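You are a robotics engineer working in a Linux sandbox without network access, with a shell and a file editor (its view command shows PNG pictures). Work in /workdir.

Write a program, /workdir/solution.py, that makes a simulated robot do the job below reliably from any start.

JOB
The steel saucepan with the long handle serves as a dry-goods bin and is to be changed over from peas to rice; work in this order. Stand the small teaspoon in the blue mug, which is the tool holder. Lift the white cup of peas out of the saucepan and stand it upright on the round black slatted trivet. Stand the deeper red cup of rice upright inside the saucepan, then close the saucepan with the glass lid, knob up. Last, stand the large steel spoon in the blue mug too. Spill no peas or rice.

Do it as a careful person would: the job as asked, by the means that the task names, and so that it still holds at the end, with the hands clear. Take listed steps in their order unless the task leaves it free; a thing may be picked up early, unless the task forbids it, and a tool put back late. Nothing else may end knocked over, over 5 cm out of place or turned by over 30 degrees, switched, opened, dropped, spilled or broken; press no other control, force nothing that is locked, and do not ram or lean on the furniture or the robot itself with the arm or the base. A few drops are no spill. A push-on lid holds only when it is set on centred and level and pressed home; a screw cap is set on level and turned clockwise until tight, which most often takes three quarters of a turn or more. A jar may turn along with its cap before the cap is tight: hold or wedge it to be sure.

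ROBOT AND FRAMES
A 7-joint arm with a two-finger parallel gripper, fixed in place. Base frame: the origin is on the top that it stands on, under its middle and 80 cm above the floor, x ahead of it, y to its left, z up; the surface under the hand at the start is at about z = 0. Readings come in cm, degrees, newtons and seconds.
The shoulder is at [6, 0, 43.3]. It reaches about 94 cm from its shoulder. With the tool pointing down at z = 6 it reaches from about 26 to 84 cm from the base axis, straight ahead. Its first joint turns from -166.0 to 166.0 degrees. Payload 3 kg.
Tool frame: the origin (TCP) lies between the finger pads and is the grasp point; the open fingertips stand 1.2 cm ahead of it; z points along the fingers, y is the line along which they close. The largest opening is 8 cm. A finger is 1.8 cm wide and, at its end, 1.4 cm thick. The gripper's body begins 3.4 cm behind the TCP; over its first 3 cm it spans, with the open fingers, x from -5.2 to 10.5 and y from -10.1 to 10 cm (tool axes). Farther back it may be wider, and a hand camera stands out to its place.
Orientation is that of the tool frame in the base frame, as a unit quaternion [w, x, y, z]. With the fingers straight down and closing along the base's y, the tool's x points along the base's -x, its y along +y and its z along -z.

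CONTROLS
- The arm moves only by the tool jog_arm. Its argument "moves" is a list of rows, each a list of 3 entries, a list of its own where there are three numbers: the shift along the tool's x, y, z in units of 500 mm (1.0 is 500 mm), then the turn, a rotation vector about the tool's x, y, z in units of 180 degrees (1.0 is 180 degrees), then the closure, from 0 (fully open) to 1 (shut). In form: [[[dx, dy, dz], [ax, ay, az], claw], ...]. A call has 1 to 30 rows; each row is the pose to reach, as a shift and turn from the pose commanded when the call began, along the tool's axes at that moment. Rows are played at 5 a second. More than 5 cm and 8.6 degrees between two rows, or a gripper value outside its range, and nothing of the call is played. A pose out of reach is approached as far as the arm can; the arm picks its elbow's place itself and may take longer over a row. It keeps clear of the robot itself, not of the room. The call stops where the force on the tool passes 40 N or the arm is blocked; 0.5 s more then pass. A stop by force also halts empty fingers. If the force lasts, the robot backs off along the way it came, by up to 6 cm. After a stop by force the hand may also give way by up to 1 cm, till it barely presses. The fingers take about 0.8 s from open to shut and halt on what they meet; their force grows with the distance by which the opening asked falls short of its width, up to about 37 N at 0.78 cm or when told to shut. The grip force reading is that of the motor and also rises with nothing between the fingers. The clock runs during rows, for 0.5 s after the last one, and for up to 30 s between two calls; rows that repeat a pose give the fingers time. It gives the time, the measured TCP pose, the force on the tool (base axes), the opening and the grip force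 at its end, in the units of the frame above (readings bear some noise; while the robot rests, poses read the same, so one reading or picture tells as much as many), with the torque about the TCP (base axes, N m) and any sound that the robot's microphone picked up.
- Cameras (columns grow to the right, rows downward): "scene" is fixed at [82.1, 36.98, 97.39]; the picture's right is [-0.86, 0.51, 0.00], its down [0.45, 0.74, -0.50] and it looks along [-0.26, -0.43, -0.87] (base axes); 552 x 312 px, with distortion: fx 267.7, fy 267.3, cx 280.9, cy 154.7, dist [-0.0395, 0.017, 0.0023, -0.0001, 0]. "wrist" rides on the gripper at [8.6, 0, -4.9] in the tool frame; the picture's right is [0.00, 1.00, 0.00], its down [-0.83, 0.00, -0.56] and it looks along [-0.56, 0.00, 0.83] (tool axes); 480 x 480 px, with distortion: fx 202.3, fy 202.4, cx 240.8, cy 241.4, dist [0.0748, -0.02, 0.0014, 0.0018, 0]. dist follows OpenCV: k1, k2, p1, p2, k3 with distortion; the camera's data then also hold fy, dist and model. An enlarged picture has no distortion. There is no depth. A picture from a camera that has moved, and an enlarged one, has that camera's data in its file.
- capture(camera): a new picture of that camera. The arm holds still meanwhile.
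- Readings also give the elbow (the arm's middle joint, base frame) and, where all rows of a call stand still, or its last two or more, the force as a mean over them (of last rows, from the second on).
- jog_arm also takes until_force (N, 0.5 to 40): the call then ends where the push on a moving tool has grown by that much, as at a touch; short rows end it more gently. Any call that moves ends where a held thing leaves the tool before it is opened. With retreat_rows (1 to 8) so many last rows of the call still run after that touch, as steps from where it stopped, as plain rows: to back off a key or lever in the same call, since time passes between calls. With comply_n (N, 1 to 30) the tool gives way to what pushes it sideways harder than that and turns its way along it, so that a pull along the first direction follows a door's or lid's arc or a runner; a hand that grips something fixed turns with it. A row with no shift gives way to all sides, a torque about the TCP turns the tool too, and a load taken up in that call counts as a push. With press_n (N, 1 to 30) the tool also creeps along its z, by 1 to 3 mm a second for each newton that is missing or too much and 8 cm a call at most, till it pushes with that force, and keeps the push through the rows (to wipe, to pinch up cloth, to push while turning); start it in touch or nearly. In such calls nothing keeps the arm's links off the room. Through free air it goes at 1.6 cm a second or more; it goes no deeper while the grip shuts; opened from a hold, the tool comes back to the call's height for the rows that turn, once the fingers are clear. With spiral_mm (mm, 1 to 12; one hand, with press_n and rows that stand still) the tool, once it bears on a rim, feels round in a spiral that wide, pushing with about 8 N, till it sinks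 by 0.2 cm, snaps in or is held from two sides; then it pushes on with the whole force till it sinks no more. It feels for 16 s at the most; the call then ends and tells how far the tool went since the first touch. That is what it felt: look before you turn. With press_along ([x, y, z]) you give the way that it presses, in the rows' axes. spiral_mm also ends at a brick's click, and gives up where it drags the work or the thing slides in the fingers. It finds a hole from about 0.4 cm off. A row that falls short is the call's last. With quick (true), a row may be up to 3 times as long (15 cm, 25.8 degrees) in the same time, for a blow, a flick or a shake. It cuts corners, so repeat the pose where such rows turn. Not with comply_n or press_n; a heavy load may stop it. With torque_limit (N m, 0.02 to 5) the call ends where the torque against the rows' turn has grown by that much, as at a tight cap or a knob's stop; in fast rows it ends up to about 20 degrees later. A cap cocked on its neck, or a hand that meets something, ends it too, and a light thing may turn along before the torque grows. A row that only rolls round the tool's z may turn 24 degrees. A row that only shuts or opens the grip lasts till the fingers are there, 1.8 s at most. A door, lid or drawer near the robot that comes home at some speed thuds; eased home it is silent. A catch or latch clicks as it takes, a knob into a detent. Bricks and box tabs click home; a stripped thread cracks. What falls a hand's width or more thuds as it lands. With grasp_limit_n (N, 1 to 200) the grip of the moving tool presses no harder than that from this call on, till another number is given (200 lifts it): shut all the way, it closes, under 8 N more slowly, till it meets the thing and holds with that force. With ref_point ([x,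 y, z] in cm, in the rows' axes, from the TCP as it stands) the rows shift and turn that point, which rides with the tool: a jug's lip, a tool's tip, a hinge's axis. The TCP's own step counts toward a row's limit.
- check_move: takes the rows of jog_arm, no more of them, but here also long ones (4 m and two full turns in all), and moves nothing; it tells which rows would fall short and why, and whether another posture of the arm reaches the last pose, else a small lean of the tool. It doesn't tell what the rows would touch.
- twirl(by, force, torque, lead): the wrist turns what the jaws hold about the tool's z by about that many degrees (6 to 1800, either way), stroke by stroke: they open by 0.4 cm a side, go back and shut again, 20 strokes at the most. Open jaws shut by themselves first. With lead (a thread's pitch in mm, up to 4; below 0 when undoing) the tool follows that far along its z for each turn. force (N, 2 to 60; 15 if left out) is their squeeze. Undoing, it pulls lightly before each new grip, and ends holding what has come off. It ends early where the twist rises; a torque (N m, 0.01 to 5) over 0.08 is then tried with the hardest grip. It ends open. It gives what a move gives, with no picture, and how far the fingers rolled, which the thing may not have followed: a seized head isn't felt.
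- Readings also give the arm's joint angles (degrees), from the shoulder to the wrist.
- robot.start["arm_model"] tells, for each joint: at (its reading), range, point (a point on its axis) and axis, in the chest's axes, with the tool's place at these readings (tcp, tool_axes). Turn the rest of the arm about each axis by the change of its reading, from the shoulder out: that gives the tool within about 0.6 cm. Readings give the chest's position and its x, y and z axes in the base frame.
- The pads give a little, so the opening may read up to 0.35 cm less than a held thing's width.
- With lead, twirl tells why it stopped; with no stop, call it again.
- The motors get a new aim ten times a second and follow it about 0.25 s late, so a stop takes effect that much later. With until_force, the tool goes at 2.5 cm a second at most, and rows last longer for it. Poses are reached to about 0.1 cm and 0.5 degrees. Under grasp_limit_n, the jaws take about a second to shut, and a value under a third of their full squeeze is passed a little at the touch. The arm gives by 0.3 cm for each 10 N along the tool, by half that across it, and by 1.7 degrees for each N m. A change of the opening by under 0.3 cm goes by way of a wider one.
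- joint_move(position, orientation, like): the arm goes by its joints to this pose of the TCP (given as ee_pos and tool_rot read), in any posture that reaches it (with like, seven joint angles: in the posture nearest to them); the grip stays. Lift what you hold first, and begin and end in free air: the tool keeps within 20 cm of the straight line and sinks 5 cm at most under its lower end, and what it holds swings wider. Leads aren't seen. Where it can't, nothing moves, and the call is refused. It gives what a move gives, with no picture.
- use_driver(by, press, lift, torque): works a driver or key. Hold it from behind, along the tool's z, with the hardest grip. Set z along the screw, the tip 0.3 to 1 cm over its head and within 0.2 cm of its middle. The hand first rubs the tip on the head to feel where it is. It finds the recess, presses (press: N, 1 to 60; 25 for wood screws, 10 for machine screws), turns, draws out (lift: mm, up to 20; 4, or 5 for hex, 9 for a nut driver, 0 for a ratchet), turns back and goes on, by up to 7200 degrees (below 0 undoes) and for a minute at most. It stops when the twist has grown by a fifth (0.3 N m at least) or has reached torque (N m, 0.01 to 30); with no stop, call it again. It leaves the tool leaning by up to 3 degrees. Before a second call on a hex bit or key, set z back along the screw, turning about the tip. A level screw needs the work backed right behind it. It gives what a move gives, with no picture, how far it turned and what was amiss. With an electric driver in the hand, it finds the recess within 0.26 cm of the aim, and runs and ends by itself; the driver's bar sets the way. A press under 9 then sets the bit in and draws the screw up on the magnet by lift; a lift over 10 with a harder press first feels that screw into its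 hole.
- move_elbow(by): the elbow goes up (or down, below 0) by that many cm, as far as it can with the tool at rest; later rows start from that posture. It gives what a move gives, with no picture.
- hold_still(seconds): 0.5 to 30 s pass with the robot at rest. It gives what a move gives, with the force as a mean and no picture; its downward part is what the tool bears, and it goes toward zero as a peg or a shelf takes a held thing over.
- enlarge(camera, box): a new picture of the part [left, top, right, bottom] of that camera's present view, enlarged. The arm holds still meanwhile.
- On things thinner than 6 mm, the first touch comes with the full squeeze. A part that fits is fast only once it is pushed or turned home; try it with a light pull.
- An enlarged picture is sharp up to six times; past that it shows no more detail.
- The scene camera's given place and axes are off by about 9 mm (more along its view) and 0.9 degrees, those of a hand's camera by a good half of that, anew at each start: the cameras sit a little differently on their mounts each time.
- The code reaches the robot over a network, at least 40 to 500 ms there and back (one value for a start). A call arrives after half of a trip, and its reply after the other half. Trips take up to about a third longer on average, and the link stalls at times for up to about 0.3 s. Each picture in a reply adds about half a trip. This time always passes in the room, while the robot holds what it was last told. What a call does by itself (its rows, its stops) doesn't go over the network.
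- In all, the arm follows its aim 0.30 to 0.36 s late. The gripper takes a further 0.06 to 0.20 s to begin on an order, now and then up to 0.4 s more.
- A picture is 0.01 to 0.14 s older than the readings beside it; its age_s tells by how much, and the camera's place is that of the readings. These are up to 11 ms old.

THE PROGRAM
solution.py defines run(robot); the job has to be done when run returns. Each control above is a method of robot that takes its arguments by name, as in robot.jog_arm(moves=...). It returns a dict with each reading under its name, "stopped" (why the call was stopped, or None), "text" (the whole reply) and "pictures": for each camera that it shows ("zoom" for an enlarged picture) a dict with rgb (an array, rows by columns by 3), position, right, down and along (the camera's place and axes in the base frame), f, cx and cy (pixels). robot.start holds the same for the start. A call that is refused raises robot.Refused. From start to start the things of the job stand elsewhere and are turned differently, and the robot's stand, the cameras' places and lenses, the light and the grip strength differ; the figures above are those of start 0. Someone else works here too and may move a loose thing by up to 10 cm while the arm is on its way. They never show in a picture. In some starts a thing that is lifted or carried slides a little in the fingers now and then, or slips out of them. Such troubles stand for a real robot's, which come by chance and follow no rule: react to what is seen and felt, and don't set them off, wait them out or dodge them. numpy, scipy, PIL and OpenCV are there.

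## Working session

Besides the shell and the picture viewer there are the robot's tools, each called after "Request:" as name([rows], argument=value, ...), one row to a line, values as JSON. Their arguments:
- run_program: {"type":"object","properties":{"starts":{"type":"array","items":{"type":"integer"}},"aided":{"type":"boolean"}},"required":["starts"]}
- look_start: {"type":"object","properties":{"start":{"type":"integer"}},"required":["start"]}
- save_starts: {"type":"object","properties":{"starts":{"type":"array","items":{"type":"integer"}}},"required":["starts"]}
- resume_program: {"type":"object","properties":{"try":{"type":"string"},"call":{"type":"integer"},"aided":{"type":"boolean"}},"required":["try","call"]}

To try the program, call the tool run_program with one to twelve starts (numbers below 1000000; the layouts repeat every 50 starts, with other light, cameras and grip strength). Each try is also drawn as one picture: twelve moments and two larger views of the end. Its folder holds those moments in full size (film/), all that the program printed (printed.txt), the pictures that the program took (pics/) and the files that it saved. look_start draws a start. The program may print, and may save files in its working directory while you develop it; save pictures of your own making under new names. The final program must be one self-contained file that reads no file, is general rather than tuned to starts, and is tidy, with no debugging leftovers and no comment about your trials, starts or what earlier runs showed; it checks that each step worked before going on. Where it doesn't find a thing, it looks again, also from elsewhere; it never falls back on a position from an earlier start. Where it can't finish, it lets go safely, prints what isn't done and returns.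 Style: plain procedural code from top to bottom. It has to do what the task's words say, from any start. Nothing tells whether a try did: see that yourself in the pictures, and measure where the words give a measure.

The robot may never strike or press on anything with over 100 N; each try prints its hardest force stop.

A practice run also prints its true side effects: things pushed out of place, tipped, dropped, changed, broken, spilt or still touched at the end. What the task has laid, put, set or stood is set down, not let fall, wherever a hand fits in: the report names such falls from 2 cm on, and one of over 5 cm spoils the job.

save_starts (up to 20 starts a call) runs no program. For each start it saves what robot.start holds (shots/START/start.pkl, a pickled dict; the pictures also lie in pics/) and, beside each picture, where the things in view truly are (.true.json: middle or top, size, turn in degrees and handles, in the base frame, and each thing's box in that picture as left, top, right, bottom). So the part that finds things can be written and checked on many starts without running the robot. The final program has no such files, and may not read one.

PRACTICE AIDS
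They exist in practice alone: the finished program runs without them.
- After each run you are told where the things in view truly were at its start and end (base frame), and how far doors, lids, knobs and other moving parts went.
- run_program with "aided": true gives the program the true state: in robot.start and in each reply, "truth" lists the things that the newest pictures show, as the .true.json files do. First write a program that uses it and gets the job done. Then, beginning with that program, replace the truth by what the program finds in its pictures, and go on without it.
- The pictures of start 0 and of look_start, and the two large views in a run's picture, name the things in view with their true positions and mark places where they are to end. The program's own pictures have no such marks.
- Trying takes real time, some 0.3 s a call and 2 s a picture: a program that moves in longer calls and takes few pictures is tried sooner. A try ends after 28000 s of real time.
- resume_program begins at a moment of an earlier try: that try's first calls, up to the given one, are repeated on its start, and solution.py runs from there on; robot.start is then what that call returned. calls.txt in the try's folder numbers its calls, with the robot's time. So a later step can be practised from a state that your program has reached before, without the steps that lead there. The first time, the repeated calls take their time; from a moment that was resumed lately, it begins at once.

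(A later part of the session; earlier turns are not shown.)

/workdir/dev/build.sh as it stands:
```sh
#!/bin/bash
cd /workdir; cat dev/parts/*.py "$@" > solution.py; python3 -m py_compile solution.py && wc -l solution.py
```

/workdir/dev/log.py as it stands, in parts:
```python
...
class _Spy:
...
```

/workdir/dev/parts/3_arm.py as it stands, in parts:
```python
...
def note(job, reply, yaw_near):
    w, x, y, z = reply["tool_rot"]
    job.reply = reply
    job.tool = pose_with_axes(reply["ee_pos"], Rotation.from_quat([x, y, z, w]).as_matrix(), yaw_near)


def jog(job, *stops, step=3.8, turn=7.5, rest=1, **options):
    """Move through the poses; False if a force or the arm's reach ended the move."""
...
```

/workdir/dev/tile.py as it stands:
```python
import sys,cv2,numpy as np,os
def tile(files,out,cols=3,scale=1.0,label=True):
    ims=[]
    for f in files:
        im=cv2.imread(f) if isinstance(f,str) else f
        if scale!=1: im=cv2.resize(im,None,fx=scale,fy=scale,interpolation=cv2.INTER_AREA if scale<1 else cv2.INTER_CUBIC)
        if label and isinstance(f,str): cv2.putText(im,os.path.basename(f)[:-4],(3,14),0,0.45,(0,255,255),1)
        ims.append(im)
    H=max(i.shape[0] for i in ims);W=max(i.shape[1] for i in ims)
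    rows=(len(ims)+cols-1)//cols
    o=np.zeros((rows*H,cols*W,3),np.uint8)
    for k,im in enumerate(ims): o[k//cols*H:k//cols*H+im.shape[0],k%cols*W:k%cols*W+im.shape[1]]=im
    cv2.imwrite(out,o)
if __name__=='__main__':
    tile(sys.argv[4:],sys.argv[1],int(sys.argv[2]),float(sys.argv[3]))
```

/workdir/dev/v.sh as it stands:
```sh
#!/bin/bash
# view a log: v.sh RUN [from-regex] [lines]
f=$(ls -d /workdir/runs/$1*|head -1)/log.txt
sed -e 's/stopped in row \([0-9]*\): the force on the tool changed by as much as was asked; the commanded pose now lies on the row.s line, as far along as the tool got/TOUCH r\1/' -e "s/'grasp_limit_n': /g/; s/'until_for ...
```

```bash
cd /workdir && dev/v.sh 031_start26 read_survey 75 170 | grep -v -E 'plan_|search|travel|check'; echo; dev/v.sh 031_start9 read_survey 200 170 | grep -v -E 'plan_|search|travel|check' | head -22
```

```text
 * read_survey ([],[0.55,0.58,0.68,-0.04,0.45,-0.19],[58.9,13.9,0.0,90.0]) 19.2s
21 <module><_run_code {g200} [45.42,7.19,11.01] F [0.3,-0.2,0.4] w 2.41 
22 lower<<module> {u5} [45.41,7.12,2.13] F [0.1,-0.3,-0.6] w 2.41 teaspoon([48.6,1.3,0.7],-1.0,13)
23 touch<<module> {u2} [45.42,7.15,1.23] F [-0.3,0.0,0.9] w 2.41 TOUCH r8 
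24 grip<<module> {g1.5} [45.38,7.16,1.23] F [-0.4,-0.9,0.2] w 0.01 
25 <module><_run_code [45.28,7.16,12.36] F [-0.4,-0.1,0.0] w 0.01 
26 back_off<<module> [45.33,7.02,18.47] F [-0.1,-0.5,-0.1] w 0.01 
27 back_off<<module> {g200} [45.26,7.31,24.52] F [-0.5,1.0,0.8] w 7.98 
35 <module><_run_code {g200} [43.05,1.16,11.28] F [-0.4,0.3,-0.6] w 2.4 
36 lower<<module> {u5} [43.1,1.3,2.0] F [0.2,-0.1,-1.0] w 2.4 
37 touch<<module> {u2} [42.99,1.33,1.24] F [-0.4,0.5,1.3] w 2.4 TOUCH r7 
38 grip<<module> {g1} [42.97,1.28,1.25] F [-0.2,-0.1,0.2] w 0.87 teaspoon([48.6,1.5,0.7],1.0,13)
39 <module><_run_code [42.98,1.19,6.28] F [0.8,-0.3,0.4] w 0.0 stopped in row 8: the held thing left the tool; the commanded pose is now the measured one teaspoon([47.3,0
40 back_off<<module> [42.96,1.22,12.24] F [-0.6,-0.8,0.5] w 0.0 teaspoon([47.3,0.6,0.7],-13.0,5)
41 back_off<<module> {g200} [42.9,1.37,18.27] F [-0.5,-0.7,0.4] w 7.98 
49 <module><_run_code {g200} [42.51,1.75,11.24] F [0.6,0.3,-0.4] w 2.44 
50 lower<<module> {u5} [42.44,1.65,1.9] F [-0.5,-0.6,-0.1] w 2.44 
51 touch<<module> {u2} [42.44,1.64,1.24] F [-0.3,0.7,0.6] w 2.45 TOUCH r7 
52 grip<<module> {g1.5} [42.44,1.56,1.26] F [-0.6,-0.3,0.1] w 0.94 teaspoon([47.3,0.5,0.7],-13.0,2)
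53 <module><_run_code [42.52,1.68,11.92] F [-0.1,-0.3,0.1] w 0.94 teaspoon([44.9,1.1,6.0],-13.0,61)
 * measure_hinge (False,[66.0,2.0]) 0.0s
55 <module><_run_code [42.43,1.76,13.88] F [-0.3,-0.3,0.0] w 0.94 teaspoon([42.5,1.8,7.0],-12.0,86)
56 <module><_run_code [43.29,1.44,13.14] F [0.1,0.8,0.9] w 0.01 stopped in row 4: the held thing left the tool; the commanded pose is now the measured one teaspoon([34.5,
57 back_off<<module> [43.15,1.49,19.2] F [-0.3,0.9,0.5] w 0.01 
58 back_off<<module> {g200} [43.36,1.39,25.24] F [-0.1,-0.4,0.0] w 8.02 
65 back_off<<module> [59.78,0.59,35.65] F [0.2,1.1,0.2] w 8.02 
66 back_off<<module> {g200} [59.71,0.68,41.6] F [0.3,0.4,-0.4] w 8.02 
67 back_off<<module> [59.8,0.66,47.52] F [0.3,1.3,-0.5] w 8.02 
68 back_off<<module> {g200} [59.64,0.59,53.3] F [0.1,-0.3,-0.7] w 8.02 
69 back_off<<module> [59.82,0.5,59.44] F [-0.2,0.4,-0.4] w 8.02 
70 back_off<<module> {g200} [59.79,0.57,60.94] F [0.4,-0.5,0.5] w 8.02 OOR 
71 back_off<<module> [59.67,0.49,61.13] F [0.0,0.8,0.0] w 8.02 OOR 
72 back_off<<module> {g200} [59.56,0.5,61.34] F [-0.8,-0.7,0.3] w 8.02 OOR 
78 <module><_run_code {g200} [70.05,-5.36,11.21] F [0.1,-0.5,0.3] w 2.4 
79 lower<<module> {u5} [70.18,-5.33,1.89] F [0.2,0.9,0.2] w 2.4 
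80 touch<<module> {u2} [70.13,-5.36,1.22] F [0.5,-0.5,0.9] w 2.4 TOUCH r7 
81 grip<<module> {g1.5} [70.22,-5.41,1.23] F [-0.6,0.5,0.6] w 1.25 
82 <module><_run_code [70.16,-5.29,16.69] F [-0.2,0.4,-0.4] w 1.26 spoon([71.2,-1.5,8.4],75.0,64)
 * measure_hinge (False,[66.0,1.4]) 0.0s
84 <module><_run_code [70.11,-5.25,18.82] F [-0.3,-0.4,0.0] w 1.26 spoon([70.4,-4.2,9.4],75.0,85)
85 <module><_run_code [70.87,-5.99,15.07] F [-0.5,-0.9,3.3] w 1.42 stopped in row 12: the force on the tool passed its limit at 53 N (the readings are from after the stop
86 back_off<<module> [70.74,-6.02,20.99] F [-0.8,1.5,-0.3] w 0.0 spoon([69.2,-12.7,0.9],79.0,14)

 * read_survey ([],[-0.27,0.16,0.11,-0.24,-0.11,0.16],[64.6,13.9,0.0,89.9]) 19.2s
21 <module><_run_code {g200} [66.71,1.12,11.24] F [-0.7,-0.2,-0.8] w 2.45 
22 lower<<module> {u5} [66.79,1.02,2.02] F [-0.6,-0.7,0.0] w 2.45 teaspoon([66.0,1.2,0.7],64.0,0)
23 touch<<module> {u2} [66.82,1.26,1.25] F [0.1,1.4,0.7] w 2.45 TOUCH r8 
24 grip<<module> {g1.5} [66.8,1.26,1.26] F [-0.2,0.3,0.6] w 0.57 teaspoon([66.5,0.9,0.7],65.0,21)
25 <module><_run_code [66.65,1.26,12.5] F [-0.6,0.1,0.1] w 0.57 teaspoon([66.4,0.9,12.0],65.0,21)
 * measure_hinge (False,[66.0,1.4]) 0.0s
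27 <module><_run_code [66.75,1.21,14.38] F [-0.6,0.6,-0.2] w 0.57 teaspoon([66.5,0.9,13.9],65.0,21)
28 <module><_run_code [66.72,1.22,1.37] F [-0.5,-0.3,0.0] w 0.57 teaspoon([66.4,0.9,0.9],65.0,21)
29 release<<module> {g200} [66.72,1.22,1.37] F [-1.1,-0.2,0.2] w 2.38 teaspoon([66.2,1.0,0.7],64.0,0)
30 <module><_run_code [66.73,1.3,4.21] F [0.1,-0.1,-0.5] w 2.38 
31 <module><_run_code [66.64,1.08,11.21] F [-0.2,0.6,-0.3] w 7.95 
38 <module><_run_code {g200} [63.76,-4.04,11.15] F [0.0,-0.7,-0.6] w 2.38 
39 lower<<module> {u5} [63.83,-4.0,2.07] F [-0.1,-0.1,-0.7] w 2.38 
40 touch<<module> {u2} [63.8,-4.13,1.25] F [-0.6,1.4,0.6] w 2.38 TOUCH r8 
41 grip<<module> {g1} [63.67,-4.13,1.24] F [-0.3,-0.1,-0.6] w 0.85 teaspoon([66.2,1.0,0.7],64.0,3)
42 <module><_run_code [63.84,-4.16,12.31] F [-1.1,0.0,-0.5] w 0.85 teaspoon([66.3,1.0,11.8],64.0,3)
 * measure_hinge (False,[66.0,1.4]) 0.0s
44 <module><_run_code [63.71,-4.15,14.34] F [0.4,0.2,0.0] w 0.85 teaspoon([66.2,1.0,13.8],64.0,3)
45 <module><_run_code [63.68,-4.1,1.45] F [-0.2,-0.1,0.7] w 0.85 teaspoon([66.2,1.1,1.0],64.0,3)
46 release<<module> {g200} [63.73,-4.05,1.46] F [0.1,0.3,0.1] w 2.48 teaspoon([66.2,1.1,0.7],64.0,5)
47 <module><_run_code [63.69,-4.24,4.33] F [-0.1,0.1,0.0] w 2.48 
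```

View /workdir/runs/031_start26/film.png

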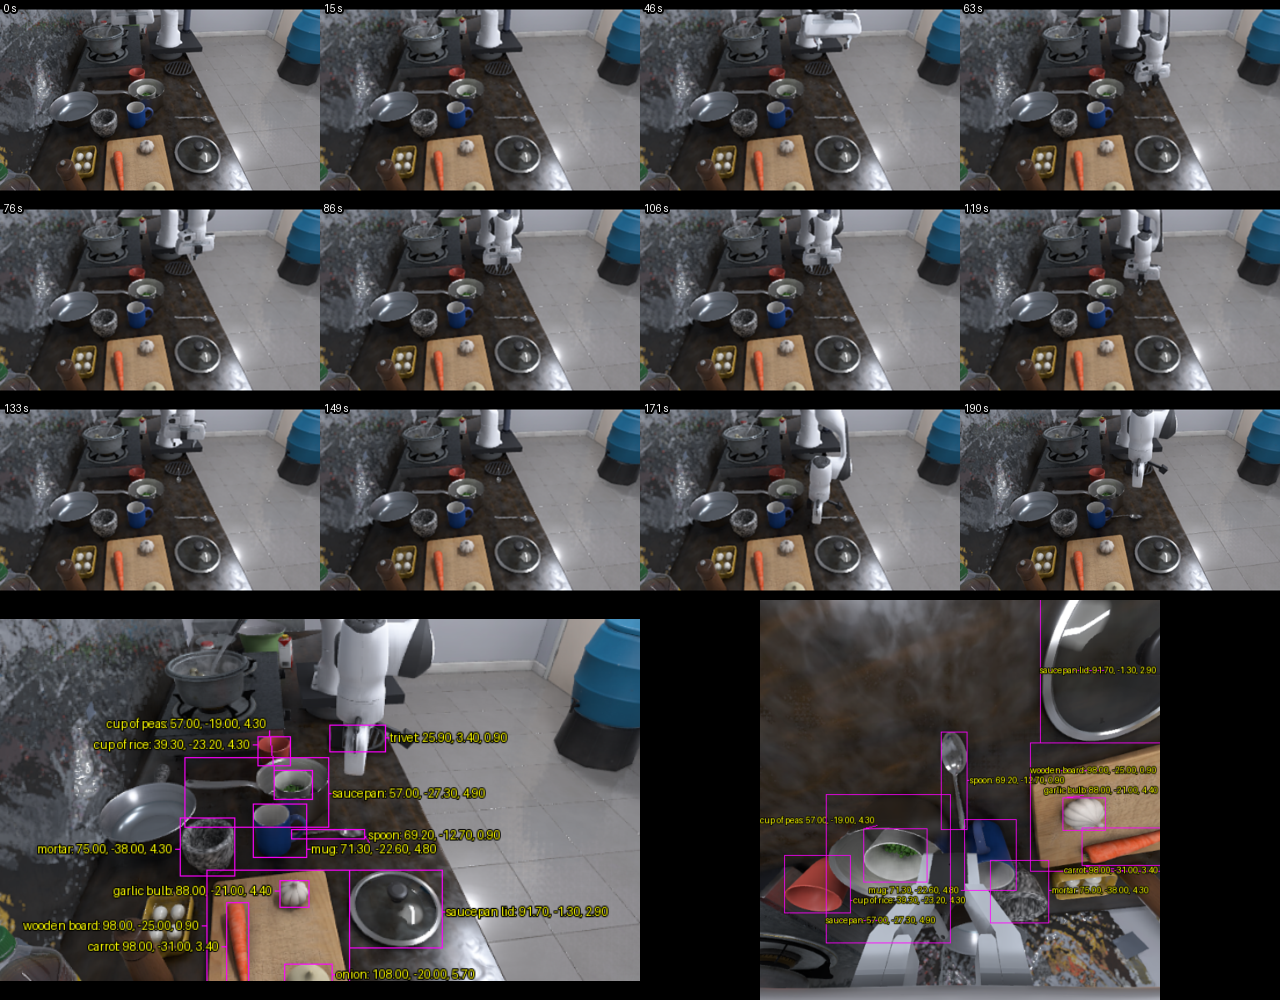

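```bash
cd /workdir && ls runs/031_start26/pics/*.png runs/031_start9/pics/*.png | tr '\n' ' ' | sed 's/runs.031_//g; s/.pics//g; s/_wrist.png//g'; grep -n capture runs/031_start26/calls.txt | tr '\n' ';' | cut -c1-500;  grep -n capture runs/031_start9/calls.txt | tr '\n' ';' | cut -c1-900
```

```text
start26/000_scene.png start26/000 start26/003 start26/006 start26/008 start26/011 start26/013 start26/016 start26/018 start26/024 start26/038 start26/042 start26/056 start26/060 start26/070 start26/078 start26/082 start26/096 start26/105 start9/000_scene.png start9/000 start9/003 start9/006 start9/008 start9/011 start9/013 start9/016 start9/018 start9/024 start9/033 start9/041 start9/046 start9/056 start9/063 start9/067 start9/076 start9/083 start9/086 start9/095 start9/102 start9/105 start9/114 start9/121 start9/126 start9/135 start9/141 start9/156 start9/164 3:3 3.9 s capture;5:5 8.1 s capture;7:7 12.1 s capture;9:9 14.6 s capture;11:11 19.0 s capture;13:13 23.9 s capture;15:15 26.6 s capture;19:19 55.4 s capture;30:30 79.6 s capture;33:33 83.2 s capture;44:44 104.2 s capture;47:47 107.8 s capture;54:54 126.7 s capture;61:61 135.6 s capture;64:64 141.2 s capture;76:76 163.0 s capture;83:83 182.0 s capture;
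3:3 3.3 s capture;5:5 7.7 s capture;7:7 11.9 s capture;9:9 14.5 s capture;11:11 19.2 s capture;13:13 24.2 s capture;15:15 27.0 s capture;19:19 55.0 s capture;26:26 74.0 s capture;32:32 86.2 s capture;36:36 95.3 s capture;43:43 114.0 s capture;49:49 126.0 s capture;52:52 129.6 s capture;59:59 149.2 s capture;65:65 161.2 s capture;68:68 165.0 s capture;75:75 184.6 s capture;81:81 196.6 s capture;84:84 200.2 s capture;91:91 218.7 s capture;97:97 230.6 s capture;102:102 238.2 s capture;109:109 257.1 s capture;115:115 269.3 s capture;128:128 293.3 s capture;135:135 312.9 s capture;
```

```bash
cd /workdir && python3 dev/tile.py /tmp/a.png 3 0.9 runs/031_start26/pics/{070,105}_wrist.png runs/031_start9/pics/{114,164,056,135}_wrist.png
```

```text
(no output)
```

View /tmp/a.png

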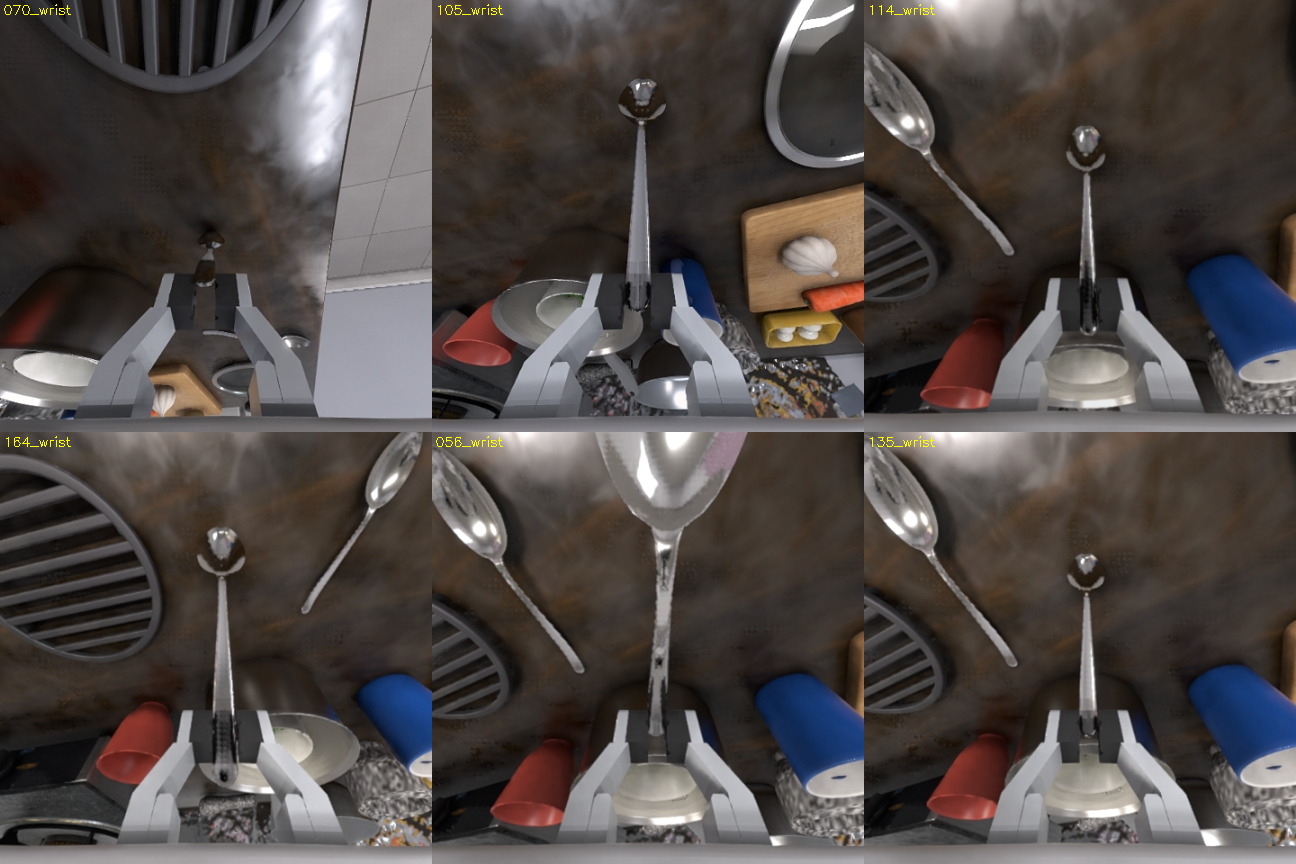

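```bash
cd /workdir && cat > dev/t_grip.py <<'EOF'

def run(robot):
    robot = _Spy(robot)
    job = SimpleNamespace(robot=robot, mount=np.zeros(6), spots={}, in_mug=[], held=None, load=None, opening=2.4)
    joints = robot.start["joint angles"]
    note(job, robot.start, joints[0] + joints[2] - joints[6])
    def S(**k):
        jog(job, **k); return "%.2f/%.1f" % (job.reply["grip_width"], job.reply["finger_force"])
    for mode in "AAABBBCCCDDD":
        job.opening = 2.4 if mode != "C" else 1.4; out = [S(rest=3, grasp_limit_n=200)]
        job.opening = 0
        if mode in "AC": out += [S(rest=8, grasp_limit_n=1.5), S(rest=3), S(rest=3, grasp_limit_n=1.4), S(rest=3)]
        if mode == "B": out += [S(rest=5, grasp_limit_n=10), S(rest=3, grasp_limit_n=1.5), S(rest=3), S(rest=3, grasp_limit_n=1.4)]
        if mode == "D": out += [S(rest=5, grasp_limit_n=200), S(rest=3, grasp_limit_n=1.5), S(rest=3), S(rest=3, grasp_limit_n=1.4)]
        print(mode, *out)
EOF
dev/build.sh dev/log.py dev/t_grip.py
```

```text
992 solution.py
```

Request:
resume_program(try="031_start9", call=40, aided=true)

```text
start 9: the program ran to its end; ended at 227 s after 60 calls; force stops 0; side effects: teaspoon is still touched; picture: runs/032_start9/film.png
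truly, at the start (base frame, cm): teaspoon middle [69.3, 5.9, 0.7], turned 62.0 degrees; mug middle [75.0, -22.8, 4.8], turned -90.0 degrees; cup of peas middle [57.0, -19.0, 4.3], turned 180.0 degrees; trivet middle [40.0, 3.0, 0.9], turned 180.0 degrees; cup of rice middle [39.3, -18.4, 4.3], turned -130.0 degrees; saucepan middle [57.0, -27.3, 4.9], turned -90.0 degrees; saucepan lid middle [89.3, 1.6, 2.9], turned -174.0 degrees; spoon middle [55.2, 2.9, 0.9], turned 78.0 degrees
truly, at the end (base frame, cm): teaspoon middle [66.0, 1.1, 0.7], turned 65.0 degrees; mug middle [75.0, -22.8, 4.8], turned -90.0 degrees; cup of peas middle [57.0, -19.0, 4.3], turned 180.0 degrees; trivet middle [40.0, 3.0, 0.9], turned 180.0 degrees; cup of rice middle [39.3, -18.4, 4.3], turned -130.0 degrees; saucepan middle [57.0, -27.3, 4.9], turned -90.0 degrees; saucepan lid middle [89.3, 1.6, 2.9], turned -174.0 degrees; spoon middle [55.2, 2.9, 0.9], turned 78.0 degrees; garlic bulb middle [88.0, -21.0, 4.4], turned -160.0 degrees; mortar middle [75.0, -38.0, 4.3], turned 180.0 degrees; wooden board middle [98.0, -25.0, 0.9], turned -178.0 degrees; right pot cupboard door middle [48.6, 9.1, -34.5], turned to 0.0 degrees (shut 0.0, open 108.0); carrot middle [98.0, -31.0, 3.4], turned -172.0 degrees
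truly, parts that move: right pot cupboard door turns from 0 (shut) to 108 (open) degrees: 0 at the start, 0 to 0 on the way, 0 at the end
A 2.44/0.1 0.87/1.3 0.87/1.0 0.87/1.5 0.87/1.8
A 2.42/0.1 0.88/4.9 0.88/4.3 0.88/4.7 0.88/5.5
A 2.31/0.0 0.87/4.5 0.87/4.6 0.87/5.1 0.87/5.3
B 2.36/0.1 0.78/25.4 0.78/25.2 0.78/25.2 0.78/25.2
B 2.37/0.1 0.78/27.9 0.78/27.7 0.78/27.6 0.78/27.5
B 2.39/0.0 0.79/27.6 0.79/26.7 0.79/26.8 0.79/26.7
C 1.38/0.1 0.78/27.7 0.78/27.6 0.78/26.8 0.78/27.2
C 1.37/0.0 0.79/35.3 0.79/34.9 0.79/35.4 0.79/35.6
C 1.37/0.0 0.80/21.8 0.80/22.0 0.80/22.0 0.80/22.5
D 2.38/0.0 0.79/44.7 0.84/4.7 0.84/4.8 0.84/4.8
D 2.35/0.1 0.78/44.2 0.87/4.7 0.87/5.4 0.87/5.7
D 2.37/0.1 0.74/43.8 0.87/5.2 0.87/4.9 0.87/5.1
```

```bash
cd /workdir
cat > dev/t_grip.py <<'EOF'

def run(robot):
    robot = _Spy(robot)
    job = SimpleNamespace(robot=robot, mount=np.zeros(6), spots={}, in_mug=[], held=None, load=None, opening=2.4)
    joints = robot.start["joint angles"]
    note(job, robot.start, joints[0] + joints[2] - joints[6])
    def S(**k):
        jog(job, **k); return "%.2f:%.2f/%.1f" % (job.opening, job.reply["grip_width"], job.reply["finger_force"])
    for mode in "AAABBB":
        job.opening = 2.4; S(rest=3, grasp_limit_n=200)
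        job.opening = 0; out = [S(rest=3)]
        if mode == "B": out += [S(rest=3, grasp_limit_n=1)]
        w = job.reply["grip_width"]
        for d in (0.0, 0.03, 0.06, 0.06, 0.09) if mode == "A" else (-.06, -.03, -.03, 0):
            job.opening = w + d + 1e-3 * len(out); out += [S(rest=4, grasp_limit_n=200)]
        print(mode, *out)
EOF
dev/build.sh dev/log.py dev/t_grip.py
```

```text
993 solution.py
```

Request:
resume_program(try="031_start9", call=40, aided=true)

```text
start 9: the program ran to its end; ended at 187 s after 42 calls; force stops 0; side effects: teaspoon is still touched; picture: runs/033_start9/film.png
truly, at the start (base frame, cm): teaspoon middle [69.3, 5.9, 0.7], turned 62.0 degrees; mug middle [75.0, -22.8, 4.8], turned -90.0 degrees; cup of peas middle [57.0, -19.0, 4.3], turned 180.0 degrees; trivet middle [40.0, 3.0, 0.9], turned 180.0 degrees; cup of rice middle [39.3, -18.4, 4.3], turned -130.0 degrees; saucepan middle [57.0, -27.3, 4.9], turned -90.0 degrees; saucepan lid middle [89.3, 1.6, 2.9], turned -174.0 degrees; spoon middle [55.2, 2.9, 0.9], turned 78.0 degrees
truly, at the end (base frame, cm): teaspoon middle [66.0, 1.1, 0.7], turned 65.0 degrees; mug middle [75.0, -22.8, 4.8], turned -90.0 degrees; cup of peas middle [57.0, -19.0, 4.3], turned 180.0 degrees; trivet middle [40.0, 3.0, 0.9], turned 180.0 degrees; cup of rice middle [39.3, -18.4, 4.3], turned -130.0 degrees; saucepan middle [57.0, -27.3, 4.9], turned -90.0 degrees; saucepan lid middle [89.3, 1.6, 2.9], turned -174.0 degrees; spoon middle [55.2, 2.9, 0.9], turned 78.0 degrees; garlic bulb middle [88.0, -21.0, 4.4], turned -160.0 degrees; mortar middle [75.0, -38.0, 4.3], turned 180.0 degrees; wooden board middle [98.0, -25.0, 0.9], turned -178.0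 degrees; right pot cupboard door middle [48.6, 9.1, -34.5], turned to 0.0 degrees (shut 0.0, open 108.0); carrot middle [98.0, -31.0, 3.4], turned -172.0 degrees
truly, parts that move: right pot cupboard door turns from 0 (shut) to 108 (open) degrees: 0 at the start, 0 to 0 on the way, 0 at the end
A 0.00:0.72/43.7 0.72:0.72/43.4 0.75:0.72/43.9 0.78:0.88/4.8 0.78:0.88/4.3 0.81:0.88/4.1
A 0.00:0.76/44.0 0.76:0.85/7.4 0.79:0.85/8.1 0.82:0.85/8.1 0.82:0.85/8.3 0.85:0.85/8.2
A 0.00:0.76/44.0 0.76:0.82/8.1 0.79:0.82/7.6 0.82:0.82/7.3 0.82:0.82/7.5 0.85:0.82/7.6
B 0.00:0.75/44.1 0.00:0.90/4.7 0.84:0.89/5.2 0.87:0.89/5.2 0.87:0.89/5.0 0.91:0.89/4.9
B 0.00:0.76/43.7 0.00:0.88/4.4 0.82:0.88/4.2 0.85:0.88/3.3 0.85:0.88/3.7 0.89:0.88/3.6
B 0.00:0.76/43.6 0.00:0.88/4.6 0.82:0.88/4.2 0.85:0.88/3.9 0.85:0.88/3.6 0.89:0.88/4.2
```

```bash
cd /workdir && python3 - <<'EOF'
s=open('dev/t_grip.py').read()
s=s[:s.index('    for mode in')]+'''    job.opening = 0; S(rest=3, grasp_limit_n=200); print(S(rest=3, grasp_limit_n=1))
    w = job.reply["grip_width"]
    for d in (.02, -.02, -.06, -.1):
        out = []
        for k in range(5):
            job.opening = 1.5; S(rest=2, grasp_limit_n=200)
            job.opening = w + d; out += [S(rest=4)]
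        print(*out)
'''
open('dev/t_grip.py','w').write(s)
EOF
dev/build.sh dev/log.py dev/t_grip.py
```

```text
993 solution.py
```

Request:
resume_program(try="031_start9", call=40, aided=true)

```text
start 9: the program ran to its end; ended at 192 s after 42 calls; force stops 0; side effects: teaspoon is still touched; picture: runs/034_start9/film.png
truly, at the start (base frame, cm): teaspoon middle [69.3, 5.9, 0.7], turned 62.0 degrees; mug middle [75.0, -22.8, 4.8], turned -90.0 degrees; cup of peas middle [57.0, -19.0, 4.3], turned 180.0 degrees; trivet middle [40.0, 3.0, 0.9], turned 180.0 degrees; cup of rice middle [39.3, -18.4, 4.3], turned -130.0 degrees; saucepan middle [57.0, -27.3, 4.9], turned -90.0 degrees; saucepan lid middle [89.3, 1.6, 2.9], turned -174.0 degrees; spoon middle [55.2, 2.9, 0.9], turned 78.0 degrees
truly, at the end (base frame, cm): teaspoon middle [66.0, 1.1, 0.7], turned 65.0 degrees; mug middle [75.0, -22.8, 4.8], turned -90.0 degrees; cup of peas middle [57.0, -19.0, 4.3], turned 180.0 degrees; trivet middle [40.0, 3.0, 0.9], turned 180.0 degrees; cup of rice middle [39.3, -18.4, 4.3], turned -130.0 degrees; saucepan middle [57.0, -27.3, 4.9], turned -90.0 degrees; saucepan lid middle [89.3, 1.6, 2.9], turned -174.0 degrees; spoon middle [55.2, 2.9, 0.9], turned 78.0 degrees; garlic bulb middle [88.0, -21.0, 4.4], turned -160.0 degrees; mortar middle [75.0, -38.0, 4.3], turned 180.0 degrees; wooden board middle [98.0, -25.0, 0.9], turned -178.0 degrees; right pot cupboard door middle [48.6, 9.1, -34.5], turned to 0.0 degrees (shut 0.0, open 108.0); carrot middle [98.0, -31.0, 3.4], turned -172.0 degrees
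truly, parts that move: right pot cupboard door turns from 0 (shut) to 108 (open) degrees: 0 at the start, 0 to 0 on the way, 0 at the end
0.00:0.86/4.6
0.88:0.91/2.0 0.88:0.88/3.7 0.88:0.96/0.0 0.88:0.92/0.2 0.88:0.90/2.2
0.84:0.88/3.8 0.84:0.86/4.7 0.84:0.86/5.0 0.84:0.87/3.7 0.84:0.87/5.1
0.80:0.86/5.7 0.80:0.84/6.2 0.80:0.85/6.5 0.80:0.85/6.2 0.80:0.88/5.7
0.76:0.85/6.7 0.76:0.85/6.7 0.76:0.85/6.1 0.76:0.86/7.0 0.76:0.86/7.0
```

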